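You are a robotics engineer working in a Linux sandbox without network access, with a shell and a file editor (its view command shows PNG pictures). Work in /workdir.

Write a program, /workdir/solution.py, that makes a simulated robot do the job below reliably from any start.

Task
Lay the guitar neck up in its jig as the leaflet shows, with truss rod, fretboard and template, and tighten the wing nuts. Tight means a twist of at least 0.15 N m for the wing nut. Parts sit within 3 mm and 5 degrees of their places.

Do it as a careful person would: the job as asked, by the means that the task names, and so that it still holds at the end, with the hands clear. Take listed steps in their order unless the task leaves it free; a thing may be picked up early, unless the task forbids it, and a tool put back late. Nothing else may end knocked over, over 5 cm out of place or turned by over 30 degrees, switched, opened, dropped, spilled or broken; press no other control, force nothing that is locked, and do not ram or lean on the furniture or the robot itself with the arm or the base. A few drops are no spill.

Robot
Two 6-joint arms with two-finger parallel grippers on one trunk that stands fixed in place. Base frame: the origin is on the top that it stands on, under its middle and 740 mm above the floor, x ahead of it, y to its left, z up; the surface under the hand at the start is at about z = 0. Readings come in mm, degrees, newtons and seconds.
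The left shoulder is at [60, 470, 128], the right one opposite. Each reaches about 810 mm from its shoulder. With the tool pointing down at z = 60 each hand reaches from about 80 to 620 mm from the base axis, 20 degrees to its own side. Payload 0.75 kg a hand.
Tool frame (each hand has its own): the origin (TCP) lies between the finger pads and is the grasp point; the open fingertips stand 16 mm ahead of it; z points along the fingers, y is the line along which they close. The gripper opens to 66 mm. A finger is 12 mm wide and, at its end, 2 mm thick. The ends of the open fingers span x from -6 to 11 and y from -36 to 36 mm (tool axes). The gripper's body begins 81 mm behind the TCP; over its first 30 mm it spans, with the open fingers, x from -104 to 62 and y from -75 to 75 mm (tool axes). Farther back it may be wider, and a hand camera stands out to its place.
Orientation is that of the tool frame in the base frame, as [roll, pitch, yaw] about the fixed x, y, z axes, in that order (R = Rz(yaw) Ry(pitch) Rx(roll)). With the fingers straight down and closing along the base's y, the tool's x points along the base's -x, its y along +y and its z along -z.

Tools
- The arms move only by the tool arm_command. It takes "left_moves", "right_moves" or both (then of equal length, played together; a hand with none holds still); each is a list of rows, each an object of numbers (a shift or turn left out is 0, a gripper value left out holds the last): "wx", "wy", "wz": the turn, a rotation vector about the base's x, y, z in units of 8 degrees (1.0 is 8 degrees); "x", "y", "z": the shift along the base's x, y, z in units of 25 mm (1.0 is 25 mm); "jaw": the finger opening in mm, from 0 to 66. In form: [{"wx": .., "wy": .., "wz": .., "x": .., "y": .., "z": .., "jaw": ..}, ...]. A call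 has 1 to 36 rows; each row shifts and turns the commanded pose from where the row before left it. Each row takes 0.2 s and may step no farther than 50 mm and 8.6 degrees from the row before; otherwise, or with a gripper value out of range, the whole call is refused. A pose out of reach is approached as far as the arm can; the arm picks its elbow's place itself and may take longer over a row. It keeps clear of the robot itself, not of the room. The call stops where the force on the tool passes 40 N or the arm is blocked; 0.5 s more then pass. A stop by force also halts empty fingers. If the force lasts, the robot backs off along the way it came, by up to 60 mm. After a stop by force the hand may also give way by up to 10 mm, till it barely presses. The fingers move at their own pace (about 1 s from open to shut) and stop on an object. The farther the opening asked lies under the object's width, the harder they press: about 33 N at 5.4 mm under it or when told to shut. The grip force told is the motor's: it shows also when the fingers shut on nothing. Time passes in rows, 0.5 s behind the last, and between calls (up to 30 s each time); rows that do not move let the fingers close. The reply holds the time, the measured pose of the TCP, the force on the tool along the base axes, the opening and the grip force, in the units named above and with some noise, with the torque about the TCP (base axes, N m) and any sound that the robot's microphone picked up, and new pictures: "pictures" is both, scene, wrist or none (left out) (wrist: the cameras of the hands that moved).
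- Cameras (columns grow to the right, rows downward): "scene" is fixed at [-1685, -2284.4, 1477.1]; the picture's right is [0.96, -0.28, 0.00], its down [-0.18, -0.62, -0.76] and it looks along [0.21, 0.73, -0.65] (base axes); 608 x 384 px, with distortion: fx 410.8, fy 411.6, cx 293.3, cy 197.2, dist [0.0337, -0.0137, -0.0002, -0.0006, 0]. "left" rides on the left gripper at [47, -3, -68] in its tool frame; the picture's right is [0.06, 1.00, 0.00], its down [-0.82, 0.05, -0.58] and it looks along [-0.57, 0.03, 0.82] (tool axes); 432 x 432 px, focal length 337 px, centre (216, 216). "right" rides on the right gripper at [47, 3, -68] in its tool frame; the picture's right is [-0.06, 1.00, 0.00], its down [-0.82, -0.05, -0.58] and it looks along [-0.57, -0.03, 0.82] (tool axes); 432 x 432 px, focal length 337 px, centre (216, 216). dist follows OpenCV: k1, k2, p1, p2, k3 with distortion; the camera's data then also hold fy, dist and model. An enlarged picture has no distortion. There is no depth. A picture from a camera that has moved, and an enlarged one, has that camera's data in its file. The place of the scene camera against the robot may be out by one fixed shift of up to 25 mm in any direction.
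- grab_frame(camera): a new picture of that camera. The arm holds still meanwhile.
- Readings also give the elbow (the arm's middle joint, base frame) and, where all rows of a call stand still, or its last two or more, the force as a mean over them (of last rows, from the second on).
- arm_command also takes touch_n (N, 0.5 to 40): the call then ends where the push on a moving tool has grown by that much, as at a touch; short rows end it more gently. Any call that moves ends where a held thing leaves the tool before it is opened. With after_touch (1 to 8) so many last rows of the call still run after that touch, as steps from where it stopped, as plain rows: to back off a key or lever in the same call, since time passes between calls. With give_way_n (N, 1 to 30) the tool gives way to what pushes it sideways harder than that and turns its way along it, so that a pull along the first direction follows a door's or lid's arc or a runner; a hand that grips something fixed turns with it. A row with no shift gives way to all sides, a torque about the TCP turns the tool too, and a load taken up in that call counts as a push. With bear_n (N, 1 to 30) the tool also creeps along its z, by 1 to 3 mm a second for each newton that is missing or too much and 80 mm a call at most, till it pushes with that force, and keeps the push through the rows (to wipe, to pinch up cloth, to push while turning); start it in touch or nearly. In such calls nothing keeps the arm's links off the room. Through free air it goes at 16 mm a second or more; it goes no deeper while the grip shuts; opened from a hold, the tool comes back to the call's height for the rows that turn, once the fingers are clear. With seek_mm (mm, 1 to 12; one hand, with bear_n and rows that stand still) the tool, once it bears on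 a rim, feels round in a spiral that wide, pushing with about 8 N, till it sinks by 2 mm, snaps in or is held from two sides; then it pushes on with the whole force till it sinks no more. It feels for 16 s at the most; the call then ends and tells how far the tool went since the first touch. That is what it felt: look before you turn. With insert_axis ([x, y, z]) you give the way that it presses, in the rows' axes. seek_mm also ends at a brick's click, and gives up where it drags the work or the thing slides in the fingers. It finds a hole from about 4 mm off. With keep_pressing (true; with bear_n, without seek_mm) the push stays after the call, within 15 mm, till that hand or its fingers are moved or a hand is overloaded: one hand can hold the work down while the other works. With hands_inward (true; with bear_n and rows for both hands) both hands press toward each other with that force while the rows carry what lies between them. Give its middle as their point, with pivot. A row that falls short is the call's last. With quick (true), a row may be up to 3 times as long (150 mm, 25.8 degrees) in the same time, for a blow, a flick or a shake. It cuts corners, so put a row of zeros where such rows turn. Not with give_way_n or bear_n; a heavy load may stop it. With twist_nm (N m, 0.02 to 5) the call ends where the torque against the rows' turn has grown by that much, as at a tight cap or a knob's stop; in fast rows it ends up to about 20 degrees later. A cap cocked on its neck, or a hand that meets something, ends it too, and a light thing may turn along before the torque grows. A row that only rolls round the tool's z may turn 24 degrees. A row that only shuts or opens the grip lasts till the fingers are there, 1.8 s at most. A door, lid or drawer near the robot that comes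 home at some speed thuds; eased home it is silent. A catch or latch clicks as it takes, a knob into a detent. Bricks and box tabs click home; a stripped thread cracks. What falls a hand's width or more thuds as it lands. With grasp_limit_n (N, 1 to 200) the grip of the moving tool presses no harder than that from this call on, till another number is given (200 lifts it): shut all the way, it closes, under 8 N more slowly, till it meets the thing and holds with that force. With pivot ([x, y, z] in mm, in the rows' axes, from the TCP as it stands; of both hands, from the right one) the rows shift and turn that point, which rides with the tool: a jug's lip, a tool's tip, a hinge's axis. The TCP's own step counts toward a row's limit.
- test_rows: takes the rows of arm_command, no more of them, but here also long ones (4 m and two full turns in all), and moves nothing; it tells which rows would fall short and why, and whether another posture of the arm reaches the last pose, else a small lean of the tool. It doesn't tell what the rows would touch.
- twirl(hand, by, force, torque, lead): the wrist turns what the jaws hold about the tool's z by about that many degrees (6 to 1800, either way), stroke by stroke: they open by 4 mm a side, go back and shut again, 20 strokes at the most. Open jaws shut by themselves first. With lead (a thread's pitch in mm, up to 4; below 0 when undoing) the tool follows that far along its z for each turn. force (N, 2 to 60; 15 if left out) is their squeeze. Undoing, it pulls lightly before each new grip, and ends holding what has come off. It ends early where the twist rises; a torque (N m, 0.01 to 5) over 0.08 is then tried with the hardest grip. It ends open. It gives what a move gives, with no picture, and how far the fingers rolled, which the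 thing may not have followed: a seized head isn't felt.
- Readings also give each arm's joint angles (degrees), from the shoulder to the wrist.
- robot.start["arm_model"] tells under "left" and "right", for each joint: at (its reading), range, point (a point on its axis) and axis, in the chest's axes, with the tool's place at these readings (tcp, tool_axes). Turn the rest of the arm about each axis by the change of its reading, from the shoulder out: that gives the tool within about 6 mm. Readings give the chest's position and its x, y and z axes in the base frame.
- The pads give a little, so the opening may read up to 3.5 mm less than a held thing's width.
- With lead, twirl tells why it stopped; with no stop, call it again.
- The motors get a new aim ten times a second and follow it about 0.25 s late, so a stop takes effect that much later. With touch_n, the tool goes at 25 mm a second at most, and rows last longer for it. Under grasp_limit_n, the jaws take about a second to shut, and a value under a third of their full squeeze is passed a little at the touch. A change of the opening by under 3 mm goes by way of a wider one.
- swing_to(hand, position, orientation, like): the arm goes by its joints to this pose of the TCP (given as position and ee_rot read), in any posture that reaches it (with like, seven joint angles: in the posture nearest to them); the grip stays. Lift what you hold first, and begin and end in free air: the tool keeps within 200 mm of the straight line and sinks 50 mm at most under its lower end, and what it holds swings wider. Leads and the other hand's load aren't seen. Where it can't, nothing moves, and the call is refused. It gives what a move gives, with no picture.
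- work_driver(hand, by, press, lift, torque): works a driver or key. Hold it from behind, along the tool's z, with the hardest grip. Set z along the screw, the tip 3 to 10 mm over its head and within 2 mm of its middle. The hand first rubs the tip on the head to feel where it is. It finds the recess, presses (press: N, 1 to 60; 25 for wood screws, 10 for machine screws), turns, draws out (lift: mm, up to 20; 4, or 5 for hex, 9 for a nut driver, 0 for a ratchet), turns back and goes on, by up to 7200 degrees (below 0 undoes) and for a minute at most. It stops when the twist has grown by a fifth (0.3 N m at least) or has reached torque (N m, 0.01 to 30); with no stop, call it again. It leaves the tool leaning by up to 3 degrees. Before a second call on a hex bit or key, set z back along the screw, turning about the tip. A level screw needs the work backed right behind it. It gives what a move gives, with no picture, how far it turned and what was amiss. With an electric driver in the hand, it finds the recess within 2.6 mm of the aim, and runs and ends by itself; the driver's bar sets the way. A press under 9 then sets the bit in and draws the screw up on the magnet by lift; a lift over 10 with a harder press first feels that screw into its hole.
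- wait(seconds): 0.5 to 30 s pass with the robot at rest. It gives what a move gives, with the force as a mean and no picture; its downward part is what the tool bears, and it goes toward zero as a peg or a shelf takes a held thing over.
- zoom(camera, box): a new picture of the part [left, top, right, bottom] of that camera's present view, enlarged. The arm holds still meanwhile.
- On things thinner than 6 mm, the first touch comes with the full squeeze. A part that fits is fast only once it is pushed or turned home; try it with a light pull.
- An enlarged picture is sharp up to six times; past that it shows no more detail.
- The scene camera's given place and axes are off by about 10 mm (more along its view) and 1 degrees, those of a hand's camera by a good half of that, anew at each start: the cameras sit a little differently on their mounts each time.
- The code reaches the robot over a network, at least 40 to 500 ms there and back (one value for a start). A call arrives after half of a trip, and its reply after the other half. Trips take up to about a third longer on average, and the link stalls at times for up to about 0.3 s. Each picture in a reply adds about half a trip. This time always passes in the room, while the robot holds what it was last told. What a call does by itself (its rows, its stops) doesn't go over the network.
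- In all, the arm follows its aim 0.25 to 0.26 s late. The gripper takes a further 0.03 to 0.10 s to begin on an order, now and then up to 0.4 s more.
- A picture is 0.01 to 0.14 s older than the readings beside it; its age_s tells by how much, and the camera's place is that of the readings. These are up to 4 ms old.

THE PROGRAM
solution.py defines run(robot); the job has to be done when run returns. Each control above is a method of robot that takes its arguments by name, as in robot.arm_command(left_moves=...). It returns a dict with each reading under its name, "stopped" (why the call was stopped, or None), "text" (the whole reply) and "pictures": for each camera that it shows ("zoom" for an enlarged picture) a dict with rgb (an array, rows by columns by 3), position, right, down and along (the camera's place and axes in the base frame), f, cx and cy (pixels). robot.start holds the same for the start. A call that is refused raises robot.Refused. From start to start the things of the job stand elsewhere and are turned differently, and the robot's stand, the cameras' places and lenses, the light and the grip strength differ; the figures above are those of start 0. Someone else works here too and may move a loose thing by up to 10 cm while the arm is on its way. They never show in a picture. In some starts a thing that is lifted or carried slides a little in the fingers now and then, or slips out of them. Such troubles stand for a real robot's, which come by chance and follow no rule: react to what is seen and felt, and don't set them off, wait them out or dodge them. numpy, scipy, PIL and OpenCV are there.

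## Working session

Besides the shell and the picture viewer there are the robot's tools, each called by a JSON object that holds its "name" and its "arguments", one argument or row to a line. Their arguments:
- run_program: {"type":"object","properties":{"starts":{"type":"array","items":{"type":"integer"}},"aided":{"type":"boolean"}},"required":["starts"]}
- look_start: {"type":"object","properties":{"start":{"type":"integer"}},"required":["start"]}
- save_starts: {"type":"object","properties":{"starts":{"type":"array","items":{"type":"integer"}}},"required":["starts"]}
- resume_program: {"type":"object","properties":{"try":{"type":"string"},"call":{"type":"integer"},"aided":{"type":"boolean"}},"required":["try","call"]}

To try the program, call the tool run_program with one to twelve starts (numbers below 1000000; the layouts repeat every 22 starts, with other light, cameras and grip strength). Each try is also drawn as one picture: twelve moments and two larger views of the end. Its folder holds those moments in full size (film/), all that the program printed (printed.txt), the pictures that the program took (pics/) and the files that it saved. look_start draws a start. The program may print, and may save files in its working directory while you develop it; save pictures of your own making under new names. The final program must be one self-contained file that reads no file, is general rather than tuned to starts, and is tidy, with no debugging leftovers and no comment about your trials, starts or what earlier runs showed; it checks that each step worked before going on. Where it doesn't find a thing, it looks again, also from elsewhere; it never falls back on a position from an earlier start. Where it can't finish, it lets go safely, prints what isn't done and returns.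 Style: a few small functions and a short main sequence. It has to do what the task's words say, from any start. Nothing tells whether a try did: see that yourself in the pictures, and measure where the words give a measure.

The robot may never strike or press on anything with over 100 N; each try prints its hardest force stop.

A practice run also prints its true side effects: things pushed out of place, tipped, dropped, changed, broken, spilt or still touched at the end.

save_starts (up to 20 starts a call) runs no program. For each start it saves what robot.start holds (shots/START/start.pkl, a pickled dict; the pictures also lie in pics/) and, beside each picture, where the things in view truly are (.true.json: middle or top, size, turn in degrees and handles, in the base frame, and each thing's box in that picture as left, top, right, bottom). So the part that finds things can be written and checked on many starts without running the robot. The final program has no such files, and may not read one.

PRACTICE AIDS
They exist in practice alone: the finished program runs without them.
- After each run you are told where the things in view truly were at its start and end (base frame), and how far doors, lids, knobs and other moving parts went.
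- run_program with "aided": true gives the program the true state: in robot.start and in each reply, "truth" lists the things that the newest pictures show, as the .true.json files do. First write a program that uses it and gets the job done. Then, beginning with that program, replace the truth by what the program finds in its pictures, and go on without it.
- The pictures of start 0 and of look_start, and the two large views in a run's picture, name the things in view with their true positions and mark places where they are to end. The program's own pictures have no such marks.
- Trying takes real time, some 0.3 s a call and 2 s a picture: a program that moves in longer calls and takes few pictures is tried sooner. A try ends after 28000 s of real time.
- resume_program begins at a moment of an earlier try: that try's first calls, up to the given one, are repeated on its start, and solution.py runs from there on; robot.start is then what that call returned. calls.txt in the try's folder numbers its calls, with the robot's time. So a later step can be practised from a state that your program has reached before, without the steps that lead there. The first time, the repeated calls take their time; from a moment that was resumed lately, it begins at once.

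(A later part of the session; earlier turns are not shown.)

```bash
cd /workdir; cat src/e_arm.py; cat src/j_main.py
```

```text
# ---------------------------------------------------------------- moving an arm

REACH = 600                                           # shoulder to wrist, with the elbow still a little bent
CLEAR = 150                                           # at this height a hand and its load clear all on the bench
RUN_UP = np.array([1.2, 2.2, 1.8, 1.5, -1.5, 2])      # degrees of travel that take up the friction of each joint
LAG = np.array([-.28, .25, .05, -.18, .15, -.27])     # usual degrees from aim to reading after such a run-up
BACKLASH = np.array([.55, 1.1, 1.3, .35, -.4, .5])    # how much more a joint trails when it goes the other way
FINGER_TIP, BODY = 16.5, np.array(list(product((-104, -20, 62), (-75, 0, 75), [-81])))
MAST = np.linspace([0, 0, 0], [0, 0, 400], 21)
SLIDE = spread([8, 1, 6], [1.5, 6, 1.5])              # how far a part may slide in the fingers, in the tool's axes
FREE_VIEW = 22                                        # degrees from the tool's z at which the fingers hide least


def row_between(start, end):
    twist = twist_to(end, start)
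    return dict(zip(('x', 'y', 'z', 'wx', 'wy', 'wz'), np.r_[twist[:3] / 25, np.degrees(twist[3:]) / 8].tolist()))


def gripper_corners(opening):
    """The tips and roots of the fingers and the gripper's body, in the tool's frame."""
    tips, roots = (product(xs, (-opening / 2 - thick, opening / 2 + thick), [z])
                   for xs, thick, z in (((-2.5, 6.5), 2, FINGER_TIP), ((-22, 30), 32, -41)))
    return np.array([*tips, *roots, *BODY])


class Arm:
    """An arm with its gripper and camera. It takes true poses; aim holds the joint angles told to the motors."""

    def __init__(self, robot, world, hand):
        self.robot, self.world, self.hand, self.chain = robot, world, hand, world.chains[hand]
        self.shoulder, self.aim, self.lag = self.chain.points[1], self.chain.home, LAG
        self.bench, self.hold, self.adrift = None, None, True
        self.clockwise = np.sign(self.chain.axes[5] @ self.chain.tool[:3, 2])
        self.gaps = [np.eye(6, 7) * np.c_[[.3, .3, .3, .1, .1, .1]]]
        self.read(robot.start)
        self.note_gap(robot.start['pictures'][hand])

    @property
    def tool(self):
        return self.world[self.hand]

    @property
    def roll(self):
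        """The wrist's turn, clockwise as seen from behind the fingers."""
        return self.world.joints[self.hand][5] * self.clockwise

    @property
    def give(self):
        """By how many mm something holds the tool above its aim."""
        return (self.chain.forward(self.world.joints[self.hand] - self.lag)[0] - self.chain.forward(self.aim)[0])[2, 3]

    @property
    def is_up(self):
        return self.tool[2, 3] > CLEAR - 18

    @property
    def load(self):
        return next((part for part in self.world.parts() if self.world.parent[part] == self.hand), None)

    @property
    def holds(self):
        width = self.hold.width
        return max(width - 6, width / 3) < self.opening < min(width + 5, width * 1.3)

    def read(self, reply):
        self.reading = pose(reply[f'{self.hand}_position'], rot('xyz', reply[f'{self.hand}_ee_rot']))
        joints = np.array(reply[f'{self.hand}_joint angles'])[JOINTS]
        self.world.follow(self.hand, self.chain.inverse(self.reading, joints)[0])
        self.opening, self.push = reply[f'{self.hand}_width'], reply[f'{self.hand}_wrist_force'][2]
        self.stopped = reply.get('stopped') or ('out of reach' if 'out of reach' in reply.get('text', '') else None)

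    def arrive(self, reply, aim=None):
        """Takes the reply to a move. Tells whether the move got to its aim."""
        self.read(reply)
        self.aim = aim
        if self.stopped or aim is None:
            self.aim, self.adrift = self.world.joints[self.hand] - self.lag, True
        if self.load and not self.holds:
            raise Slipped('slips from the fingers')
        return not self.stopped

    def wrist(self, T):
        return apply(T, [0, 0, -200]) - self.shoulder

    def joints_for(self, T, seed=None):
        """The aim for a pose; at the very end of its reach the tool leans a little."""
        stretch = norm(self.wrist(T))
        axis = np.cross(T[:3, 2], self.wrist(T) / stretch)
        T = moved(T, np.r_[0, 0, 0, axis / (axis @ axis + 1e-6) * max(0, stretch - REACH) / 200])
        return self.chain.inverse(T, seed)[0] - self.world.offsets(self.hand) - self.lag

    def strain(self, T, opening=66, wound=False):
        """How awkward a pose is; infinite where it is out of reach or meets the arm's base, the mast or the bench.
        A wound wrist is ready for a long clockwise turn."""
        stretch, corners = norm(self.wrist(T)), apply(T, gripper_corners(opening))
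        mast = apply(inv(T), MAST)
        room = np.r_[norm(corners[:, :2] - self.shoulder[:2], axis=1) - np.where(corners[:, 2] < 108, 108, 72),
                     norm(corners[:, :2], axis=1).min() - 60, corners[-len(BODY):, 2].min() - 6,
                     norm(mast - np.clip(mast, BODY.min(0) - [0, 0, 30], BODY.max(0)), axis=1).min() - 32]
        if stretch > REACH + 5 or room.min() < 0:
            return np.inf
        roll = (self.chain.guess(T)[5] + 180) % 360 - 180
        winding = abs(roll + 130 * self.clockwise) if wound else max(0, abs(roll) - 110)
        return np.interp(stretch, [520, 590, 605], [0, 2, 8]) + np.maximum(0, 20 - room).sum() / 2.5 + winding / 20

    def reaches(self, T, opening=66):
        q, miss = self.chain.inverse(T)
        return self.strain(T, opening) < np.inf and miss < .1 and abs(q[5]) < 163 and 15 < q[4] < 120

    def clears_base(self, T, opening):
        """Asks the robot whether the hand, at that opening, can come down to a pose close by the arm's own base."""
        inward = self.shoulder[:2] - T[:2, 3]
        if norm(inward) > 170:
            return True
        if abs(self.opening - opening) > 2:
            self.set_jaw(opening)
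        T = flat(*2 * inward / norm(inward), 0) @ T
        over, *down = (self.joints_for(X) for X in (self.overhead(T), raised(T, 14), T))
        rows = self.rows([*np.linspace(self.aim, over, 8)[1:], down[0] - RUN_UP, *down])
        return 'fall short' not in self.robot.test_rows(**rows)['text']

    def overhead(self, T):
        """The pose lifted clear of the bench, and drawn toward the shoulder if it would be out of reach."""
        T = raised(T, max(0, CLEAR - T[2, 3]))
        wrist = self.wrist(T)
        return flat(*wrist[:2] * min(0, np.sqrt((REACH - 4) ** 2 - wrist[2] ** 2) / norm(wrist[:2]) - 1), 0) @ T

    def rows_to(self, start, end, step, turn):
        """How many rows lie between two aims, at that many mm and degrees a row."""
        twist = twist_to(self.chain.forward(end)[0], self.chain.forward(start)[0])
        return max(norm(twist[:3]) / step, np.degrees(norm(twist[3:])) / turn) + 1e-6

    def rows(self, aims, jaw=None):
        poses = [self.chain.forward(q)[0] for q in [self.aim, *aims]]
        rows = [row_between(*pair) for pair in zip(poses, poses[1:])]
        if jaw is not None:
            rows[0]['jaw'] = jaw
        return {f'{self.hand}_moves': rows}

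    def steps(self, start, end, turn):
        """The fewest even steps from one aim to another, of which none is too long for a row."""
        aims = [start, end]
        while any(self.rows_to(a, b, 48, turn) > 1 or abs(b - a)[5] > 24 for a, b in zip(aims, aims[1:])):
            aims = np.linspace(start, end, len(aims) + 1)
        return aims[1:]

    def send(self, aims, jaw=None, **options):
        """Plays a row for each aim, or more where one would be too long. Tells whether all of them ran."""
        turn = 24 if options.get('quick') else 8.4
        aims = np.vstack([self.steps(a, b, turn) for a, b in zip([self.aim, *aims], aims)])
        return all(self.arrive(self.robot.arm_command(**self.rows(batch, jaw), **options), batch[-1])
                   for batch in np.array_split(aims, -(-len(aims) // 36)))

    def glide(self, path, step=45, turn=8, **options):
        """Eases along a path of aims, by at most step mm and turn degrees a row."""
        path = np.vstack([self.aim] + [np.linspace(a, b, 2 + int(abs(b - a).max() / 3))[1:]
                                       for a, b in zip([self.aim, *path], path)])
        length = np.cumsum([0] + [self.rows_to(a, b, step, turn) for a, b in zip(path, path[1:])])
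        count = np.arange(1, int(length[-1] + 1.7) + 2)
        marks = np.cumsum(np.minimum(np.minimum(count, count[::-1]), 2.5))
        marks *= length[-1] / marks[-1]
        return self.send(np.transpose([np.interp(marks, length, joint) for joint in path.T]), **options)

    def straight(self, start, end, seed):
        """Aims along the straight line between two poses, with each joint's backlash taken up."""
        twist, aims = twist_to(end, start), [seed]
        for share in np.linspace(0, 1, 2 + int(norm(twist[:3]) / 20)):
            aims.append(self.joints_for(moved(start, twist * share), aims[-1]))
        against = np.clip(.5 - 2.5 * np.gradient(aims[1:], axis=0) * np.sign(RUN_UP), 0, 1)
        return list(aims[1:] - BACKLASH * against)

    def shift(self, T, **options):
        return self.glide(self.straight(self.tool, T, self.aim), **options)

    def lift(self, height):
        return self.shift(raised(self.tool, height), step=12)

    def nudged(self, distance, way=(0, 0, -1)):
        return self.chain.inverse(pose(np.multiply(way, distance)) @ self.chain.forward(self.aim)[0], self.aim)[0]

    def lower(self, depth, step=5):
        """Lowers the aim, wherever the tool is; what stops the tool is pressed the harder."""
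        return self.glide([self.nudged(bit) for bit in np.linspace(0, depth, 2 + int(abs(depth) / 10))[1:]], step=step)

    def bear_down(self, gap):
        """Lowers the tool by about gap, till something bears it. Tells whether something does."""
        for depth in (gap + 3, 3, 3):
            if not self.lower(depth) or self.give > 2:
                return True
        return False

    def seek(self):
        """Bears down and feels round till the held part sinks in as far as it goes."""
        rows = {f'{self.hand}_moves': [{'z': 0}] * 2}
        self.arrive(self.robot.arm_command(**rows, bear_n=6, seek_mm=4, insert_axis=[0, 0, -1]))

    def swing(self, T):
        """Goes quickly to a pose in free air."""
        q = self.joints_for(T)
        aim = self.chain.forward(q)[0]
        angles = Rotation.from_matrix(aim[:3, :3]).as_euler('xyz', degrees=True)
        try:
            reply = self.robot.swing_to(hand=self.hand, position=aim[:3, 3].tolist(), orientation=angles.tolist(),
                                        like=np.insert(q, 2, 0).tolist())
        except self.robot.Refused:
            return self.glide([q])
        self.adrift = False
        return self.arrive(reply, q)

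    def rise(self):
        return self.is_up or self.shift(self.overhead(self.tool))

    def travel(self, T):
        """Up, over and down to a pose."""
        return self.rise() and self.swing(self.overhead(T)) and (T[2, 3] > CLEAR - 1 or self.shift(T))

    def settle(self, T, tolerance, radius=0, tries=4):
        """Comes to a pose by the same run-up again and again, till all within radius of the tool is about that near."""
        if self.adrift:
            self.swing(self.tool)
        for attempt in range(tries):
            q = self.joints_for(T, self.aim)
            if not self.send([q - RUN_UP * share for share in (1, 1, .66, .33, 0)]):
                return False
            change = (self.world.joints[self.hand] - q - self.lag) * max(.3, 1 / (1 + attempt / 2))
            self.lag = np.clip(self.lag + change, LAG - 1.5, LAG + 1.5)
            miss = twist_to(T, self.tool)
            if np.hypot(norm(miss[:2]), miss[5] * radius) < tolerance * (1 + (attempt / 9) ** 2):
                break
        return True

    def set_jaw(self, opening):
        """A stop by force halts the fingers too; then they are told once more."""
        return self.send([self.aim] * 2, jaw=opening) or self.send([self.aim] * 2, jaw=opening)

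    def viewpoint(self, point, distance, slant=4, avoid=None):
        """A pose from which the camera sees a point past the arm's base, if it can at that slant, with the tool well
        away from avoid."""
        outward = (point - self.shoulder)[:2]
        yaw, ways = np.degrees(np.arctan2(*outward[::-1])), product(range(4, 65, 6), range(-120, 121, 30), (0, 50, 100))
        for slant, swerve, back in sorted(ways, key=lambda way: abs(way[0] - slant) + abs(way[1]) / 2 + way[2] / 3):
            turn = rot('yz', [FREE_VIEW - slant, yaw + swerve]) @ DOWN[:3, :3]
            sight, nearest = turn @ rot('y', -FREE_VIEW)[:, 2], point - turn @ given_mount(self.hand)[:3, 3]
            T = pose(nearest - sight * max(distance + back, (nearest[2] - CLEAR) / sight[2]), turn)
            gaps = norm(np.linspace(outward, outward - 220 * sight[:2], 12), axis=1)
            is_free = gaps.min() > min(90, gaps[0] - 5) and (avoid is None or norm(T[:2, 3] - avoid[:2]) > 260)
            if is_free and self.reaches(T):
                return T

    def park(self):
        spot = flat(270, 400 * SIDE[self.hand], 220) @ DOWN
        if norm(self.tool[:3, 3] - spot[:3, 3]) > 30:
            self.travel(spot)

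    def note_gap(self, data):
        """Notes how a picture's place differs from what the readings make of it, and gives the picture's data back.
        The gap is made up of a shift in the base frame and one on the gripper."""
        gap = data['position'] - (self.reading @ given_mount(self.hand))[:3, 3]
        self.gaps.append(np.c_[np.eye(3), self.reading[:3, :3], gap])
        return data

    def shoot(self, point=None, radius=0):
        """A picture's data; with a radius, an enlarged picture of what lies that near the point."""
        if not radius:
            return self.note_gap(self.robot.grab_frame(camera=self.hand)['pictures'][self.hand])
        whole = self.robot.start['pictures'][self.hand]
        seen, size = apply(inv(self.world[self.hand, 'camera']), point), len(whole['rgb'])
        half = int(np.clip(radius * whole['f'] / seen[2], size / 12, size / 2))
        centre = np.int32(np.clip(seen[:2] / seen[2] * whole['f'] + size / 2, half, size - half))
        return self.robot.zoom(camera=self.hand, box=np.r_[centre - half, centre + half].tolist())['pictures']['zoom']

    def develop(self, data):
        """The picture, with the joint angles at which it was taken."""
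        gaps = np.vstack(self.gaps)
        shifts = np.linalg.lstsq(gaps[:, :6], gaps[:, 6], rcond=None)[0]
        axes = Rotation.from_matrix(np.transpose([data['right'], data['down'], data['along']])).as_matrix()
        tool = pose(data['position'] - shifts[:3], axes) @ inv(given_mount(self.hand)) @ pose(-shifts[3:])
        joints = self.chain.inverse(tool, self.world.joints[self.hand])[0]
        return Picture(data, self.hand, joints, self.opening, self.bench)

    def look(self, point=None, radius=0):
        return self.develop(self.shoot(point, radius))

    def inspect(self, part, doubt, zoom=0):
        """Looks at a part that may have moved by about doubt; if it does not match well, allows for much more.
        Tells whether it shows."""
        world = self.world
        picture = self.look(world[part][:3, 3], zoom)
        if kind_of(part) == 'nut':
            return world.see_nut(picture, part, doubt)
        world.loosen(part, doubt)
        before, share = world.snapshot(), world.see(picture)[part] or 0
        if share < SURE + .15:
            after = world.snapshot()
            world.restore(before)
            world.loosen(part, SLIDE if world.parent[part] in SIDE else 4 * doubt)
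            if (world.see(picture)[part] or 0) > max(SURE, share + .2):
                return True
            world.restore(after)
        return share > GOOD
# ---------------------------------------------------------------- the job

ANY_WAY = range(0, 360, 30)
NECK_SEAT = Seat('jig', flat(NECK_X, 0, JIG_TOP), 10)
ROD_SEAT = Seat('neck', flat(-94.2, 0, NECK_THICK - 9.8), 9.8, fall=5.8, near=3.2)
PIN_SEATS = [Seat('neck', flat(x, y, NECK_THICK - 10.5), 10.5, ANY_WAY) for x, y in PIN_HOLES]
BOARD_SEAT = Seat('neck', flat(BOARD_X, 0, NECK_THICK), 16, near=5)
TEMPLATE_SEAT = Seat('neck', flat(TEMPLATE_X, 0, HEAD_THICK), 10, near=4, blind=True)
BAR_SEATS = [Seat('jig', flat(x, 0, CLAMP_HEIGHT), STUD_TOP - CLAMP_HEIGHT, [0, 180]) for x, _ in STUDS[::2]]
NUT_SEATS = [Seat('jig', flat(x, y, THREAD_TOP), STUD_TOP - THREAD_TOP, ANY_WAY, near=3) for x, y in STUDS]


def in_turn(world, arms, parts, seats):
    """Pairs each seat with the nearest of the like parts that are left, if can be one that a single arm can bring."""
    parts = list(parts)
    for seat in seats:
        place = world[seat.base] @ seat.pose
        targets = [place @ flat(0, 0, 0, spin) for spin in seat.spins]
        parts.sort(key=lambda part: (plan(world, arms, part, targets, part in NUTS) is None,
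                                     norm(world[part][:2, 3] - place[:2, 3])))
        yield parts.pop(0), seat


def fit_each(world, arms, pairs):
    for part, seat in pairs:
        persist(fit_in, world, arms, part, seat)


def fit_nuts(world, arms):
    """Runs all four nuts down before it tightens any, the highest first, so that the bars stay level."""
    started = {nut: persist(start_nut, world, arms, nut, seat) for nut, seat in in_turn(world, arms, NUTS, NUT_SEATS)}
    order = sorted(started, key=lambda nut: -world.value[nut][2, 3])
    if loose := [nut for nut in order if not tighten(world, arms, started[nut], nut)]:
        raise Trouble(f'not tight: {", ".join(loose)}')


STEPS = {
    'finding the parts': find_all,
    'neck': lambda world, arms: persist(fit_in, world, arms, 'neck', NECK_SEAT),
    'truss rod': lambda world, arms: persist(fit_rod, world, arms, 'rod', ROD_SEAT),
    'pins': lambda world, arms: fit_each(world, arms, zip(PINS, PIN_SEATS)),
    'fretboard': lambda world, arms: persist(fit_in, world, arms, 'board', BOARD_SEAT),
    'template': lambda world, arms: persist(fit_in, world, arms, 'template', TEMPLATE_SEAT),
    'clamp bars': lambda world, arms: fit_each(world, arms, in_turn(world, arms, BARS, BAR_SEATS)),
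    'wing nuts': fit_nuts}


def run(robot):
    chains = {hand: Chain(robot.start, hand) for hand in SIDE}
    world = World(chains, {hand: chains[hand].home for hand in SIDE})
    arms, left_to_do = [Arm(robot, world, hand) for hand in SIDE], list(STEPS)
    try:
        for name, step in STEPS.items():
            step(world, arms)
            left_to_do.remove(name)
    except Exception as trouble:        # whatever stops the job, the hands still have to let go
        print(f'Stopped: {trouble}. Not done: {", ".join(left_to_do)}.')
    for arm in arms:
        free_hand(world, arm)
        arm.park()
```

```bash
cd /workdir; cat src/f_find.py; cat src/h_place.py
```

```text
# ---------------------------------------------------------------- finding the parts

BARS, NUTS, PINS = ([f'{kind} {k}' for k in range(count)] for kind, count in (('bar', 2), ('nut', 4), ('pin', 2)))
LOOSE = [['neck'], ['board'], ['rod'], ['template'], ['block'], BARS, NUTS]
LEAST_SCORE = dict(jig=.2, neck=.5, rod=.6, board=.5, template=.28, bar=.55, block=.6, nut=.6)
LIES_AT = dict(rod=REST_TOP, board=REST_TOP, template=REST_TOP)
RADIUS = dict(neck=330, rod=214, board=210, template=65, bar=46, block=45, pin=0, nut=0)
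# A large part that has fallen may lie at these heights, and askew by about these angles.
STACK = (0, 14, 28, 42, 56)
ASKEW = dict(neck=(8, 2, 4), rod=(.5, 5, 4), board=(14, 3, 4), template=(5, 5, 4), bar=(12, 3, 4), block=(.1, .1, 4))
BENCH = (50, -600, 690, 680)
# x, y, z, yaw and pitch of the left hand for pictures that cover its half of the bench
SURVEY = [(290, 145, 250, -29, 18), (428, 276, 224, -6, 19), (479, 584, 343, -90, 16), (269, 477, 305, 108, 29),
          (169, 174, 366, 89, 32)]
SECOND_SURVEY = [(370, 145, 312, -154, 21), (395, 585, 279, -20, 21), (471, 320, 373, 142, 33),
                 (236, 445, 294, 98, 28), (112, 148, 323, -4, 12)]


def survey(arms, views):
    """Pictures of the whole bench."""
    pictures = []
    for arm in arms:
        side, shots = SIDE[arm.hand], []
        if arm.bench is not None:
            clear_the_way(arms, arm)
        for x, y, z, yaw, pitch in views:
            arm.travel(pose([x, y * side, z], rot('yz', [pitch, yaw * side])) @ DOWN)
            shots.append(arm.shoot())
        arm.park()
        if arm.bench is None:
            arm.bench = bench_colour([shot['rgb'] for shot in shots])
        pictures += [arm.develop(shot) for shot in shots]
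    return pictures


def covers(world, part, point, margin):
    """Whether a point lies over a part's outline."""
    corners = SHAPES[kind_of(part)].edges[:, :2]
    inside = apply(inv(world[part]), point)[:2]
    return (inside > corners.min(0) - margin).all() and (inside < corners.max(0) + margin).all()


def is_taken(world, others, T):
    on_robot = norm(T[:2, 3]) < 55 or norm(abs(T[:2, 3]) - [60, 470]) < 95
    return on_robot or any(covers(world, other, T[:3, 3], 6) for other in others)


def clear_the_way(arms, arm):
    for other in arms:
        if other is not arm:
            other.park()


def call_arm(arms, point):
    """The arm that is nearer to a point; the other one makes way."""
    arm = min(arms, key=lambda arm: norm(arm.shoulder - point))
    clear_the_way(arms, arm)
    return arm


def go_look(arms, point, distance, slant=4):
    """Brings the nearer hand's camera to a point. Gives that arm, or None."""
    arm = call_arm(arms, point)
    view = arm.viewpoint(point, distance, slant)
    return arm if view is not None and arm.travel(view) else None


def look_round(world, arms, points):
    """Pictures of three points, each at another slant."""
    pictures = []
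    for point, slant in zip(points, (4, 28, 16)):
        if arm := go_look(arms, point * [1, 1, 0], 360, slant):
            pictures.append(arm.look())
            world.see(pictures[-1])
    return pictures


def guesses(world, pictures, part, last, area):
    """The likeliest poses of a part that may have fallen anywhere; those near its last pose come first."""
    kind, views = kind_of(part), [(picture, world.camera_of(picture)) for picture in pictures]
    ways, floors = rests(part)[:1 + (kind == 'pin')], STACK if RADIUS[kind] else [world.top]
    found = [find for way, floor in product(ways, floors) for find in search(views, SHAPES[kind], way, floor, area)]
    if kind == 'block':
        found = [(score, T @ flat(0, 0, 0, 180 * (T[:3, 0] @ last[:3, 0] < 0))) for score, T in found]
    found.sort(key=lambda find: min(norm((find[1] - last)[:2, 3]), 250) / 500 - find[0] - min(find[1][2, 3], 10) / 60)
    like = [other for other in world.parts() if kind_of(other) == kind or (other, kind) == ('rod', 'pin')]
    return [T for score, T in found if score > .3 and not is_taken(world, like, T)][:10]


def fit_best(world, pictures, part, poses, ways):
    """Enters a large part where its edges fit best, from these poses and ways of lying. Tells whether they fit."""
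    before, fits = world.snapshot(), []
    for T, way in product(poses, ways):
        world.put(part, T @ way, np.zeros(6))
        world.loosen(part, spread(7, ASKEW[kind_of(part)]), T[:3, :3])
        shares = world.see_again(pictures, part)
        if max(shares) > SURE:
            fits.append((np.mean(shares), world.snapshot()))
        world.restore(before)
    if fits:
        world.restore(max(fits, key=lambda fit: fit[0])[1])
    return bool(fits)


def rod_colour(world, picture, base, colour, xs):
    """At which points of a grid across the rod a picture shows that colour; four of them make a mm."""
    grid = np.dstack(np.meshgrid(xs, np.arange(-20, 20, .25), [7]))
    return picture.likeness(picture.project(apply(inv(world.camera_of(picture)) @ base, grid)), COLOUR[colour]) > .2


def examine_rod(world, arms, pictures):
    """Tells at which end the rod has its brass nut and, by its width from straight above, if it lies on its side."""
    base, rest = footing('rod', world['rod']), rest_of('rod', world['rod'])
    base = max((base, base @ flat(24, 0, 0, 180)), key=lambda T: sum(
        rod_colour(world, picture, T, 'brass', range(-212, -190, 3)).sum() for picture in pictures))
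    views = [(arm, arm.overhead(flat(*base[:3, 3], yaw_of(base) + spin) @ DOWN)) for arm in arms for spin in (0, 180)]
    arm, view = min(views, key=lambda way: way[0].strain(way[1]) + norm((way[1] - base)[:2, 3]))
    clear_the_way(arms, arm)
    if arm.reaches(view) and arm.travel(view):
        pictures = [*pictures, arm.look()]
        world.see(pictures[-1], [part for part in world.parts() if part not in ('rod', *NUTS)])
        width = np.percentile(rod_colour(world, pictures[-1], base, 'blue', range(-100, 101, 10)).sum(0) / 4, 70)
        rest = rests('rod')[int(width > 8.6)]
    fit_best(world, pictures, 'rod', [base], [rest])


def visit(world, arms, part, poses):
    """Goes to see a small part, from high up, at each of these poses till it shows. Tells whether it did."""
    for T, slant in product(poses, (4, 22)):
        world.put(part, T, spread([5, 5, .5], [.03, .03, 8]))
        if arm := go_look(arms, T[:3, 3], 360, slant):
            picture = arm.look(apply(T, [0, 0, 10]), 60)
            if world.see_nut(picture, part, least=SURE) if part in NUTS else (world.see(picture)[part] or 0) > .5:
                return True
    world.forget(part)
    return False


def confirm(world, arms, pictures, part, T):
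    """Enters a part at about that pose if its edges bear that out; those of a nut take an enlarged picture."""
    if part in NUTS:
        return visit(world, arms, part, [T])
    before, (shift, turn) = world.snapshot(), (20, 3) if part == 'jig' else (6, 4)
    world.put(part, T, spread([shift, shift, .1], [.03, .03, turn]))
    if not (shows := max(world.see_again(pictures, part)) > SURE):
        world.restore(before)
    return shows


def locate(world, arms, pictures, parts):
    """Searches the pictures for like parts that lie on the bench, and enters them. Gives those still missing."""
    kind, missing = kind_of(parts[0]), list(parts)
    views = [(picture, world.camera_of(picture)) for picture in pictures]
    for score, T in search(views, SHAPES[kind], np.eye(4), LIES_AT.get(kind, 0), BENCH):
        if missing and score > LEAST_SCORE[kind] and not is_taken(world, world.parts(), T):
            if confirm(world, arms, pictures, missing[0], T):
                missing.pop(0)
    return missing


def find_all(world, arms):
    wanted = [['jig'], *LOOSE]
    for views in (SURVEY, SECOND_SURVEY, SURVEY):
        pictures = survey(arms, views)
        for picture in pictures[::3]:
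            world.match(picture, picture.hand, picture.fingers, [])
        wanted = [missing for parts in wanted if (missing := locate(world, arms, pictures, parts))]
        if not wanted:
            break
    else:
        raise Trouble(f'not found: {", ".join(sum(wanted, []))}')
    for pin, y in zip(PINS, (22, -22)):
        world.put(pin, flat(0, y, BLOCK_THICK / 2), spread(.3, .5), 'block')


def find_again(world, arms, part):
    """Looks for a part that is not where it was thought to be: round that place first, then all over the bench."""
    last, radius = world[part], RADIUS[kind_of(part)]
    spot, homes = last[:2, 3], world.homes.get(part, [])
    standing = [home for home in homes if norm(home[:2, 3] - spot) < 10][-1:] + [last] * (world.parent[part] == 'neck')
    if part in PINS and visit(world, arms, part, standing):
        return
    world.forget(part)
    for views in (None, SECOND_SURVEY, SURVEY):
        ends = apply(last, [(radius * share, 0, 0) for share in (0, -.7, .7)])
        pictures = survey(arms, views) if views else look_round(world, arms, ends)
        poses = guesses(world, pictures, part, last, BENCH if views else np.r_[spot - 170, spot + 170])
        if fit_best(world, pictures, part, poses, rests(part)) if radius else visit(world, arms, part, poses):
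            return part == 'rod' and examine_rod(world, arms, pictures)
    raise Trouble(f'{part} is lost')
# ---------------------------------------------------------------- putting a part in its place

# depth: from the first touch down to the place; fall: how far above it the fingers have to let go;
# near: by how much it may stop short of that; blind: whether the held part hides what it has to fit on
Seat = namedtuple('Seat', 'base pose depth spins fall near blind', defaults=([0], 0, 2, False))
# The neck's direction, and where its middle has to be then to pass the mast and the left arm's base.
TURNING = np.array([(-90, 240, 20), (-55, 220, 30), (-30, 190, 110), (0, 185, 190), (25, 195, 260), (37, 245, 305),
                    (45, 270, 295), (55, 290, 220), (90, 285, 140)])


def turning_path(arm, start, end):
    """Aims that carry the neck round, end for end."""
    aims, last, side = [arm.joints_for(start)], arm.joints_for(end), SIDE[arm.hand]
    way = np.sign(yaw_of(arm.chain.forward((aims[0] + last) / 2)[0] @ inv(start)))
    for direction in np.linspace(-90, 90, 25) * way:
        T = flat(0, 0, 0, direction - 90 * way) @ end
        x, y = (np.interp(direction * side, TURNING[:, 0], column) for column in TURNING.T[1:])
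        T[:2, 3] = x, y * side
        aims.append(arm.joints_for(T, aims[-1]))
    return aims + [last]


def holding(world, part, T):
    """The tool's pose that puts the held part at T."""
    return T @ inv(world.value[part])


def recheck(arm, part, shift, turn, zoom=0):
    """Looks how a part sits in the fingers."""
    return arm.inspect(part, spread([shift, shift / 4, shift], [turn / 3, turn, turn / 3]), zoom)


def bring(world, arm, part, T):
    """Carries the held part to a pose. A long part goes slowly and is kept level."""
    if RADIUS[kind_of(part)] < 100:
        return arm.travel(holding(world, part, T))
    recheck(arm, part, 1.5, 2)
    now = world[part]
    level = pose(now[:3, 3], rot('z', yaw_of(now) - yaw_of(T)) @ T[:3, :3])
    start, over = (arm.overhead(holding(world, part, X)) for X in (level, T))
    path = arm.straight(arm.tool, start, arm.aim)
    path += turning_path(arm, start, over) if now[:3, 0] @ T[:3, 0] < 0 else [arm.joints_for(over)]
    if not arm.glide(path, step=25, turn=5):
        return False
    recheck(arm, part, 1.5, 2)
    return arm.shift(holding(world, part, T), step=25, turn=5)


def watch_end(world, arms, arm, part):
    """Brings the free hand's camera over the near end of a long part, or beside the tip of a pin.
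    Gives that arm, if it gets there, and the part's point that it sees."""
    helper, radius = next(other for other in arms if other is not arm), RADIUS[kind_of(part)]
    end = min(([max(radius - 20, 0) * way, 0, 0] for way in (1, -1)),
              key=lambda end: norm(apply(world[part], end) - helper.shoulder))
    if radius > 100 or part in PINS:
        view = helper.viewpoint(apply(world[part], end), *(300, 4) if radius else (410, 58), avoid=arm.tool[:3, 3])
        if view is not None and helper.travel(view):
            world.see(helper.look(), [other for other in world.parts() if other != part and other not in NUTS])
            return helper, end
    return None, end


def insert(world, arm, part, seat, feel):
    """Lowers the held part into its seat bit by bit; with feel, it feels round where it stops short.
    Tells whether it is in."""
    def height():
        return (world[part] - world[seat.base] @ seat.pose)[2, 3] - seat.fall

    aimed = height()
    while height() > 1.5:
        goal = max(min(height(), seat.depth - seat.fall + 1) - 6, -3)
        if not arm.lower(aimed - goal, step=3):
            return False
        aimed, reached = goal, height()
        if reached > goal + 4.5:
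            if reached < seat.near or not feel:
                return reached < seat.near
            arm.seek()
            aimed = height()
            if aimed > reached - 1.5 or aimed < 3:
                return aimed < max(seat.near, 3)
    return True


def line_up(world, arms, arm, part, seat):
    """Brings the held part just over its seat."""
    radius = RADIUS[kind_of(part)]
    if seat.base == 'neck':
        world.loosen('neck', spread([.5, .5, .1], [.03, .02, .1]))
    recheck(arm, part, 1.5, 2)
    helper, end = watch_end(world, arms, arm, part)

    def come_over(gap, doubt, tolerance, tries):
        if helper and radius:
            world.loosen(part, spread([2.5, .2, doubt], [.1, .3, .1]))
            world.see(helper.look(apply(world[part], end), 80))
        elif helper:
            helper.inspect(part, spread([.3, .1, .3], [.1, 1, .1]), 60)
        T = raised(world[seat.base] @ seat.pose, seat.depth + gap)
        return arm.settle(holding(world, part, T), tolerance, radius, tries)

    come_over(7, 1.5, 2, 5)
    recheck(arm, part, .3, .2)
    if part in BARS + NUTS:
        recheck(arm, part, .2, .2, zoom=32 + radius)
    return come_over(3, .5, .45, 16)


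def is_seated(world, arm, part, seat):
    """Looks from the side whether a part lies in its seat."""
    kind, seen = kind_of(part), False
    corners, radius = SHAPES[kind].edges[:, :3], RADIUS[kind]
    world.put(part, seat.pose, spread([1, .6, 3], [1, .8, .2] if radius else 5), seat.base)
    for slant, distance in ((40, 170), (22, 200), (52, 230)):
        view = arm.viewpoint(world[part][:3, 3], distance + radius / 2, slant)
        if view is not None and arm.travel(view):
            seen |= arm.inspect(part, spread([.5, .3, 1], [.2, .2, .1]), zoom=60 * (radius == 0))
        if seen and abs(apply(world.value[part], corners) - apply(seat.pose, corners)).max() < 5:
            world.assume(part, seat.base, seat.pose, spread([1, 1, .2], [.2, .05, 1]))
            return True
    return False


def middle_spots(world, part):
    """Places for a part on the bench between the arms, as far as can be from the other things. A part that has
    fallen over may be let go nearly upright, or else be laid down again the way it lies."""
    others, radius = world.edges(part)[:, :2], RADIUS[kind_of(part)]

    def room(spot):
        return norm(np.maximum(abs(others - spot) - [0, radius * (radius > 100)], 0), axis=1).min()

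    x, y = max(product(range(170, 250, 15), range(-80, 81, 20)),
               key=lambda spot: min(room(spot), 95) - norm(np.subtract(spot, (225, 0))) / 6)
    spots = [flat(x, y, 0, yaw) for yaw in ((90, 270) if radius > 100 else range(0, 360, 30))]
    if not has_fallen(world, part):
        return spots
    beds = spots
    if part == 'rod':
        home = world.homes.get(part, [footing(part, world[part])])[0]
        beds = [home @ flat(0, 0, 0, 180 * (home[:3, 0] @ world[part][:3, 0] < 0))]
    return (spots + [spot @ way for spot in spots for way in LEANING[kind_of(part)]]
            + [bed @ rest_of(part, world[part]) for bed in beds])


def put_down(world, arm, part, place):
    """Lays the held part on the bench or on its rest."""
    expect(bring(world, arm, part, raised(place, 40)), 'cannot be set down')
    recheck(arm, part, 1.5, 2)
    arm.settle(holding(world, part, raised(place, 11)), 3)
    arm.bear_down(world[part][2, 3] - place[2, 3])
    let_go(world, arm)
    rest = np.eye(4) if abs(place[2, 2]) > .72 else rest_of(part, place)
    lies, bed = world[part] @ inv(rest), place @ inv(rest)
    floor = bed[2, 3] * (tilt_of(bed) < 3)
    world.put(part, flat(*lies[:2, 3], floor, yaw_of(lies)) @ rest, spread([1, 1, .1 + floor / 8], [.03, .03, 1]))


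def free_hand(world, arm):
    """Lays down what a hand still holds, a long part where it was taken from, and draws the hand clear."""
    if part := arm.load:
        with suppress(Slipped):
            arm.set_jaw(0)
        arm.hold = arm.hold._replace(width=max(arm.opening, 3))
        places = [home for home in world.homes[part] if RADIUS[kind_of(part)] > 100 and tilt_of(home) < 3]
        places += middle_spots(world, part)
        with suppress(Mishap):
            if arm.holds and arm.lift(45):
                put_down(world, arm, part, max(places, key=lambda place: arm.reaches(holding(world, part, place))))
    if arm.load or arm.opening < 60 or not arm.is_up:
        let_go(world, arm)


def persist(step, world, arms, part, seat):
    """Runs a step with a part till it works. After each mishap it frees the hands and finds the part again."""
    for tries_left in reversed(range(7)):
        try:
            return step(world, arms, part, seat)
        except Mishap as mishap:
            if not tries_left:
                raise Trouble(f'{part} {mishap}') from None
            for arm in arms:
                free_hand(world, arm)
            find_again(world, arms, container(world, part))


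def preview(world, arms, seat):
    """Looks at a seat with an empty hand, since the neck may have shifted between its stops."""
    if arm := go_look(arms, (world[seat.base] @ seat.pose)[:3, 3], 230):
        world.loosen('board', spread([.5, .3, 0], 0))
        arm.inspect(seat.base, spread([1, .7, .1], [.03, .02, .15]))


def pick_for(world, arms, part, seat):
    """Picks a part up for its seat, by way of the bench's middle if it has fallen over or no arm reaches both.
    Gives the plan, and the seat as the part is turned."""
    for _ in range(4):
        if seat.blind:
            preview(world, arms, seat)
        seats = [seat._replace(pose=seat.pose @ flat(0, 0, 0, spin)) for spin in seat.spins]
        targets = [world[seat.base] @ turned.pose for turned in seats]
        if not has_fallen(world, part) and (way := fetch(world, arms, part, targets, part in NUTS)):
            return way, next(turned for turned, target in zip(seats, targets) if target is way.target)
        way = fetch(world, arms, part, middle_spots(world, part))
        expect(way, 'is out of reach')
        put_down(world, way.arm, part, way.target)
        expect(is_there(world, way.arm, part, 2, 3), 'does not stay where it is put')
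    raise Mishap('is out of reach')


def lower_into(world, arms, way, part, seat):
    """Carries the held part to its seat and tries a few times to get it in. If it slips out just over the seat,
    it may have fallen in."""
    arm = way.arm
    try:
        expect(bring(world, arm, part, raised(world[seat.base] @ seat.pose, seat.depth + 25)), 'cannot be carried')
        for attempt in range(4):
            expect(RADIUS[kind_of(part)] < 100 or tilt_of(way.grip @ world.value[part]) < 7, 'tips in the fingers')
            feel = attempt % 2 and not seat.fall and part not in NUTS
            if line_up(world, arms, arm, part, seat) and insert(world, arm, part, seat, feel):
                return
            arm.lift(25)
        raise Mishap('does not go in')
    except Slipped:
        if (abs(world[part] - world[seat.base] @ seat.pose)[:3, 3] > [8, 8, seat.depth + 40]).any():
            raise


def put_in(world, arms, part, seat):
    """Puts a part in its seat and lets go. Gives the arm that did it, and the seat as the part is turned."""
    way, seat = pick_for(world, arms, part, seat)
    lower_into(world, arms, way, part, seat)
    let_go(world, way.arm)
    return way.arm, seat


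def fit_in(world, arms, part, seat):
    arm, seat = put_in(world, arms, part, seat)
    expect(is_seated(world, arm, part, seat), 'does not lie right')


def rub(world, arms, rod):
    """Presses the shut fingers on the rod and draws it a little toward the heel."""
    way = picks(world, arms, rod, False)[0][1]
    arm, tool = way.arm, raised(world[rod] @ way.grip, way.hold.top - way.hold.height)
    clear_the_way(arms, arm)
    arm.set_jaw(0)
    if arm.travel(raised(tool, 20)) and arm.settle(raised(tool, 8), .8) and arm.bear_down(8):
        arm.glide([arm.nudged(-20, world[rod][:3, 0])], step=2)
    arm.lift(45)
    arm.set_jaw(66)


def fit_rod(world, arms, rod, seat):
    """Drops the rod into its slot, unless it has fallen in already. Where an end catches on the rim, it rubs it in."""
    def lies_in():
        return is_seated(world, call_arm(arms, world[rod][:3, 3]), rod, seat)

    if (abs(apply(inv(world[seat.base] @ seat.pose) @ world[rod], [(-200, 0, 4), (200, 0, 4)])[:, 1]) < 12).all():
        if lies_in():
            return
        find_again(world, arms, rod)
    put_in(world, arms, rod, seat)
    if not lies_in():
        _, aside, above = (world.value[rod] - seat.pose)[:3, 3]
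        expect(abs(aside) < 2 < above, 'does not lie right')
        rub(world, arms, rod)
        expect(lies_in(), 'does not lie right')
```

```bash
cd /workdir; cat src/d_world.py; cat dev/nuteval.py; cat mont.py; ls runs | tail -30
```

```text
# ---------------------------------------------------------------- where things are

OFFSET_SPREAD = np.array([.6, 1.5, 2.5, 1.5, 2, 3])      # degrees between the joints and their readings
PLAY_SPREAD = np.array([.06, .1, .15, .15, .2, .15])     # the part of that which changes with posture and load
GOOD, SURE, FAIR = .35, .45, .33      # shares of edges that make a match: as a rule, after a wide search, of a nut


def given_mount(hand):
    return pose([47, -2.8 * SIDE[hand], -68], rot('xyz', [-35.07, 0, 90 - 3.41 * SIDE[hand]]))


class World:
    """A tree of frames (bench, hands, cameras, parts) with one covariance over all their errors."""

    def __init__(self, chains, joints):
        self.chains, self.joints = chains, joints
        self.value, self.parent, self.slot, self.cov = {}, {}, {}, np.zeros((0, 0))
        self.homes, self.misses = {}, []       # the places each part was taken from; the tool's poses at failed grips
        for hand in SIDE:
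            self.put((hand, 'offset'), np.zeros(6), OFFSET_SPREAD)
            self.put((hand, 'play'), np.zeros(6), PLAY_SPREAD)
            self.put((hand, 'camera'), given_mount(hand), spread(5, .6), hand)

    def put(self, name, value, deviations, parent=None):
        """Enters a thing, or forgets what was known of it."""
        if name not in self.slot:
            self.slot[name] = slice(len(self.cov), len(self.cov) + 6)
            self.cov = np.pad(self.cov, (0, 6))
        self.value[name], self.parent[name] = value, parent
        self.cov[self.slot[name]] = self.cov[:, self.slot[name]] = 0
        self.loosen(name, deviations)

    def loosen(self, name, deviations, axes=np.eye(3)):
        axes = block_diag(axes, axes)
        self.cov[self.slot[name], self.slot[name]] += axes * np.square(deviations) @ axes.T

    def forget(self, name):
        self.value.pop(name, None)

    def snapshot(self):
        return copy.deepcopy((self.value, self.parent, self.slot, self.cov, self.joints))

    def restore(self, snapshot):
        self.value, self.parent, self.slot, self.cov, self.joints = copy.deepcopy(snapshot)

    def parts(self):
        known = (None, *SIDE, *self.value)
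        return [name for name in self.value if isinstance(name, str) and self.parent[name] in known]

    def offsets(self, hand):
        return self.value[hand, 'offset'] + self.value[hand, 'play']

    def follow(self, hand, joints):
        """Takes new joint readings; the farther the arm went, the less of its play is still known."""
        keep, slot = np.exp(-norm(joints - self.joints[hand]) / 40 - .01), self.slot[hand, 'play']
        self.joints[hand] = joints
        self.value[hand, 'play'] *= keep
        self.cov[slot] *= keep
        self.cov[:, slot] *= keep
        self.loosen((hand, 'play'), PLAY_SPREAD * np.sqrt(1 - keep ** 2))

    def frame(self, name):
        """A thing's pose in the base frame, and its twist per error of the state."""
        slopes = np.zeros((6, len(self.cov)))
        if name is None:
            return np.eye(4), slopes
        if name in SIDE:
            T, J = self.chains[name].forward(self.joints[name] + self.offsets(name))
            slopes[:, self.slot[name, 'offset']] = slopes[:, self.slot[name, 'play']] = J
            return T, slopes
        base, slopes = self.frame(self.parent[name])
        T = base @ self.value[name]
        slopes = lever(base, T) @ slopes
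        slopes[:, self.slot[name]] += block_diag(base[:3, :3], base[:3, :3])
        return T, slopes

    def relative(self, name, to):
        (T, slopes), (base, base_slopes) = self.frame(name), self.frame(to)
        return inv(base) @ T, block_diag(base[:3, :3], base[:3, :3]).T @ (slopes - lever(base, T) @ base_slopes)

    def __getitem__(self, name):
        return self.frame(name)[0]

    def attach(self, name, parent):
        """From now on the thing moves with that parent."""
        self.value[name], slopes = self.relative(name, parent)
        self.parent[name], change = parent, np.eye(len(self.cov))
        change[self.slot[name]] = slopes
        self.cov = change @ self.cov @ change.T

    def learn(self, slopes, matrix, vector):
        gain = self.cov @ slopes.T @ inv(matrix @ slopes @ self.cov @ slopes.T + np.eye(len(matrix)))
        step = gain @ vector
        self.cov -= gain @ matrix @ slopes @ self.cov
        self.cov = (self.cov + self.cov.T) / 2
        for name, value in self.value.items():
            self.value[name] = moved(value, step[self.slot[name]]) if value.ndim == 2 else value + step[self.slot[name]]

    def assume(self, name, to, T, deviations):
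        """Takes it as known that a thing lies at T against another."""
        now, slopes = self.relative(name, to)
        self.learn(slopes, np.diag(deviations ** -2.), twist_to(T, now) / deviations ** 2)

    def shape(self, part):
        return HELD_PIN if kind_of(part) == 'pin' and self.parent[part] in SIDE else SHAPES[kind_of(part)]

    def edges(self, but):
        """The edge points of all parts but one and what it carries."""
        return np.vstack([apply(self[part], SHAPES[kind_of(part)].edges[:, :3])
                          for part in self.parts() if but not in (part, self.parent[part])])

    def top(self, points):
        """The height of the bench, or of the parts on it, at these x and y."""
        top = np.zeros(points.shape[:-1])
        for planes in (planes for part in self.parts() for planes in solids_at(SHAPES[kind_of(part)], self[part], 0)):
            up = planes[:, 2] + 1e-9
            cut = -(points @ planes[:, :2].T + planes[:, 3]) / up
            low, high = cut[..., up < 0].max(-1), cut[..., up > 0].min(-1)
            top = np.maximum(top, high * (high > low))
        return top

    def solids(self, picture, part):
        """The other things that can hide a part's edges, as planes in the camera's frame."""
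        view = inv(self[picture.hand, 'camera'])
        things = {name: SHAPES[kind_of(name)] for name in self.parts() if name != part}
        things[picture.hand] = picture.fingers
        growth = {name: 2.5 for name in self.parts() if self.parent[name] == part} | {self.parent[part]: -.8}
        return [planes for name, shape in things.items()
                for planes in solids_at(shape, view @ self[name], growth.get(name, .8))]

    def match(self, picture, name, shape, solids):
        """Learns from a shape in a picture. Gives the share of its edges found, or None if too few should show."""
        T, slopes = self.relative(name, (picture.hand, 'camera'))
        noise = np.diag(spread(.12, .04) ** 2)
        result = fit(picture, shape, T, slopes @ self.cov @ slopes.T + noise, solids)
        if result is None:
            return None
        matrix, vector, share = result
        if share > GOOD:
            damping = inv(np.eye(6) + matrix @ noise)
            self.learn(slopes, damping @ matrix, damping @ vector)
        return share

    def see(self, picture, parts=None):
        """Learns from the parts in a picture but for the nuts, the large and well-known ones first."""
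        self.follow(picture.hand, picture.joints)
        parts = parts or [part for part in self.parts() if kind_of(part) != 'nut']
        parts = sorted(parts, key=lambda part: list(SHAPES).index(kind_of(part)))
        return {part: self.match(picture, part, self.shape(part), self.solids(picture, part)) for part in parts}

    def see_again(self, pictures, part):
        """Learns from a part in earlier pictures. Gives the shares of its edges found where it should show."""
        joints = dict(self.joints)
        shares = [self.see(picture, [part])[part] for picture in pictures]
        for hand in SIDE:
            self.follow(hand, joints[hand])
        return [share for share in shares if share is not None] or [0]

    def see_nut(self, picture, nut, doubt=np.zeros(6), least=FAIR):
        """Learns where a nut is and how it is turned; if it is loose and out of the fingers' shadow, also in what way
        it lies. Tells whether it shows."""
        def turns(way):
            yaws = range(-24, 25, 3) if shaded else range(-180, 180, 4) if tilt_of(way) else range(-88, 90, 4)
            return [inv(rest) @ flat(0, 0, 0, yaw) @ way for yaw in yaws]

        self.see(picture)
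        before, held, solids = self.snapshot(), self.parent[nut] in SIDE, self.solids(picture, nut)
        rest = np.eye(4) if self.parent[nut] else rest_of(nut, self[nut])
        shaded = held or not self.parent[nut] and norm((self[nut] - self[picture.hand])[:3, 3]) < 35
        self.loosen(nut, doubt)
        T, slopes = self.relative(nut, (picture.hand, 'camera'))
        prior = slopes @ self.cov @ slopes.T + np.diag(spread(0 if held else 3, 0) ** 2)
        score, shift, turn = sweep(picture, SHAPES['nut'], T, prior, turns(rest), solids)
        if score < SURE + .15 and not (shaded or self.parent[nut]):
            other = sweep(picture, SHAPES['nut'], T, prior, sum(map(turns, rests(nut)), []), solids)
            if other[0] > max(score + .05, SURE):
                score, shift, turn = other
        if score > least:
            self.learn(picture.slopes(apply(T, [(0, 0, 10)]), T[:3, 3])[0] @ slopes, np.eye(2), shift)
            self.value[nut] = self.value[nut] @ turn
        else:
            self.restore(before)
        return score > least

    def camera_of(self, picture):
        tool = self.chains[picture.hand].forward(picture.joints + self.value[picture.hand, 'offset'])[0]
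        return tool @ self.value[picture.hand, 'camera']
import sys, pickle
sys.path.insert(0, '/workdir')
from solution import *
from multiprocessing import Pool
cv2.setNumThreads(1)
def weights(pixel, normal):
    n = len(pixel); alike = (abs(normal @ normal.T) > .92)
    close = norm(pixel[:, None] - pixel, axis=2) < 4
    out = dict(old=np.ones(n) / max(n, 50))
    w = 1 / (alike.sum(1) + 3); out['dir3'] = w / w.sum() * min(1, n / 50)
    w = 1 / (alike & close).sum(1); out['dup'] = w / max(w.sum(), 40)
    w = 1 / (alike.sum(1) + 3); out['dir3dup'] = w / w.sum() * min(1, (1 / (alike & close).sum(1)).sum() / 35)
    off = abs(np.einsum('ijk,ik->ij', pixel[:, None] - pixel, normal)) < 2.5
    w = 1 / np.sqrt((alike & off).sum(1)); out['line'] = w / w.sum() * min(1, n / 50)
    w = 1 / ((alike & off).sum(1) + 2); out['line2'] = w / w.sum() * min(1, n / 50)
    return out
def sweeps(picture, shape, T, prior, turns, solids):
    slopes = picture.slopes(T[None, :3, 3], T[:3, 3])[0]
    doubt = slopes @ prior @ slopes.T + np.eye(2)
    span = int(min(3.5 * np.sqrt(doubt.diagonal().max()), 14 * picture.f / T[2, 3]))
    shifts = np.dstack(np.meshgrid(*[np.arange(-span, span + 1)] * 2))
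    light = np.ascontiguousarray(picture.colours[..., 2])
    steps = abs(np.dstack([cv2.Sobel(light, -1, 1, 0), cv2.Sobel(light, -1, 0, 1)]) @ np.float32(circle(0, 0, 1)[:8]).T)
    steps = cv2.blur(np.clip((steps - 2 * np.roll(steps, 4, -1)) / .15 - .3, 0, 1), (3, 3))
    steps, best = np.pad(steps.transpose(2, 0, 1), ((0, 0), (span, span), (span, span))), {}
    base = np.float32(-(shifts @ inv(doubt) * shifts).sum(2) / 250); L = len(base)
    for k, turn in enumerate(turns):
        pixel, normal = visible_edges(picture, shape, T @ turn, solids)[:2]
        if not len(pixel): continue
        directions = np.int32(np.round(np.arctan2(normal[:, 1], normal[:, 0]) * 8 / np.pi)) % 8
        stack = np.array([steps[d, v:v + L, u:u + L].ravel() for (u, v), d in zip(np.int32(pixel), directions)])
        W = weights(pixel, normal); sc = np.float32(list(W.values())) @ stack + base.ravel()
        for name, s in zip(W, sc):
            if s.max() > best.get(name, (0,))[0]: best[name] = (float(s.max()), shifts.reshape(-1, 2)[s.argmax()] * T[2, 3] / picture.f, k)
    return best
def one(c):
    pic = Picture(c['raw'][0], 'left', None, *c['raw'][1:]); res = []
    for way in rests('nut') if c['kind'] not in ('held', 'stud') else [np.eye(4)]:
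        yaws = range(-24, 25, 3) if c['kind'] == 'held' else range(-180, 180, 4) if tilt_of(way) else range(-88, 90, 4)
        res.append(sweeps(pic, SHAPES['nut'], c['T'], c['prior'], [inv(c['rest']) @ flat(0, 0, 0, y) @ way for y in yaws], c['solids']))
    return dict(tag=c['tag'], kind=c['kind'], true=c['true'], tilt=c['tilt'], res=res)
if __name__ == '__main__':
    with Pool(2) as p: out = p.map(one, pickle.load(open('dev/nutset.pkl', 'rb')), 4)
    pickle.dump(out, open('dev/nutres.pkl', 'wb'))
import sys,cv2,glob,os,numpy as np
# mont.py run first last [cols size] : the program's own pictures
run=sys.argv[1];fs=sorted(glob.glob(f'/workdir/runs/{run}/pics/*.png'),key=lambda f:int(os.path.basename(f).split('_')[0]))
n=lambda f:int(os.path.basename(f).split('_')[0])
if ',' in sys.argv[2]: want=set(map(int,sys.argv[2].strip(',').split(',')));fs=[f for f in fs if n(f) in want];a=sys.argv[3:]
else: fs=[f for f in fs if int(sys.argv[2])<=n(f)<=int(sys.argv[3])];a=sys.argv[4:]
c=int(a[0]) if a else 6;z=int(a[1]) if len(a)>1 else 280
ims=[]
for f in fs:
    im=np.ascontiguousarray(cv2.resize(cv2.imread(f),(z,z),interpolation=cv2.INTER_AREA)[::-1,::-1]);cv2.putText(im,os.path.basename(f)[:-4],(3,14),0,.5,(0,255,255),1);ims.append(im)
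while len(ims)%c: ims.append(ims[0]*0)
cv2.imwrite('/workdir/pics/a.png',np.vstack([np.hstack(ims[i:i+c]) for i in range(0,len(ims),c)]))
035_start88
035_start89
035_start90
035_start91
035_start92
035_start93
036_start100
036_start101
036_start102
036_start103
036_start104
036_start105
036_start94
036_start95
036_start96
036_start97
036_start98
036_start99
038_start106
038_start107
038_start108
038_start109
038_start110
038_start111
038_start112
038_start113
038_start114
038_start115
038_start97
038_start98
```

```bash
cd /workdir; cp -r src src_bak_038; ls runs/038_start113/; wc -l runs/038_start113/calls.txt; cat runs/038_start113/printed.txt | head; grep -n "jaw\|stop" runs/038_start113/calls.txt | tail -30 | cut -c1-260; ls runs/038_start113/pics | grep png | tail -50 | tr '\n' ' '
```

```text
calls.txt
film
film.png
pics
printed.txt
solution.py
701 runs/038_start113/calls.txt
Stopped: nut 3 is lost. Not done: wing nuts.
644_left.png 647_right.png 649_right.png 651_right.png 653_right.png 655_right.png 659_zoom.png 661_zoom.png 664_zoom.png 666_zoom.png 669_zoom.png 671_zoom.png 674_zoom.png 676_zoom.png 679_zoom.png 681_zoom.png 683_zoom.png 685_zoom.png 687_zoom.png 689_zoom.png 691_zoom.png 693_zoom.png 696_left.png 698_left.png 700_left.png 702_left.png 704_left.png 707_right.png 709_right.png 711_right.png 713_right.png 715_right.png 718_zoom.png 720_zoom.png 723_zoom.png 725_zoom.png 729_zoom.png 731_zoom.png 734_zoom.png 736_zoom.png 739_zoom.png 741_zoom.png 743_zoom.png 745_zoom.png 747_zoom.png 749_zoom.png 751_zoom.png 753_zoom.png 755_zoom.png 757_zoom.png 
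```

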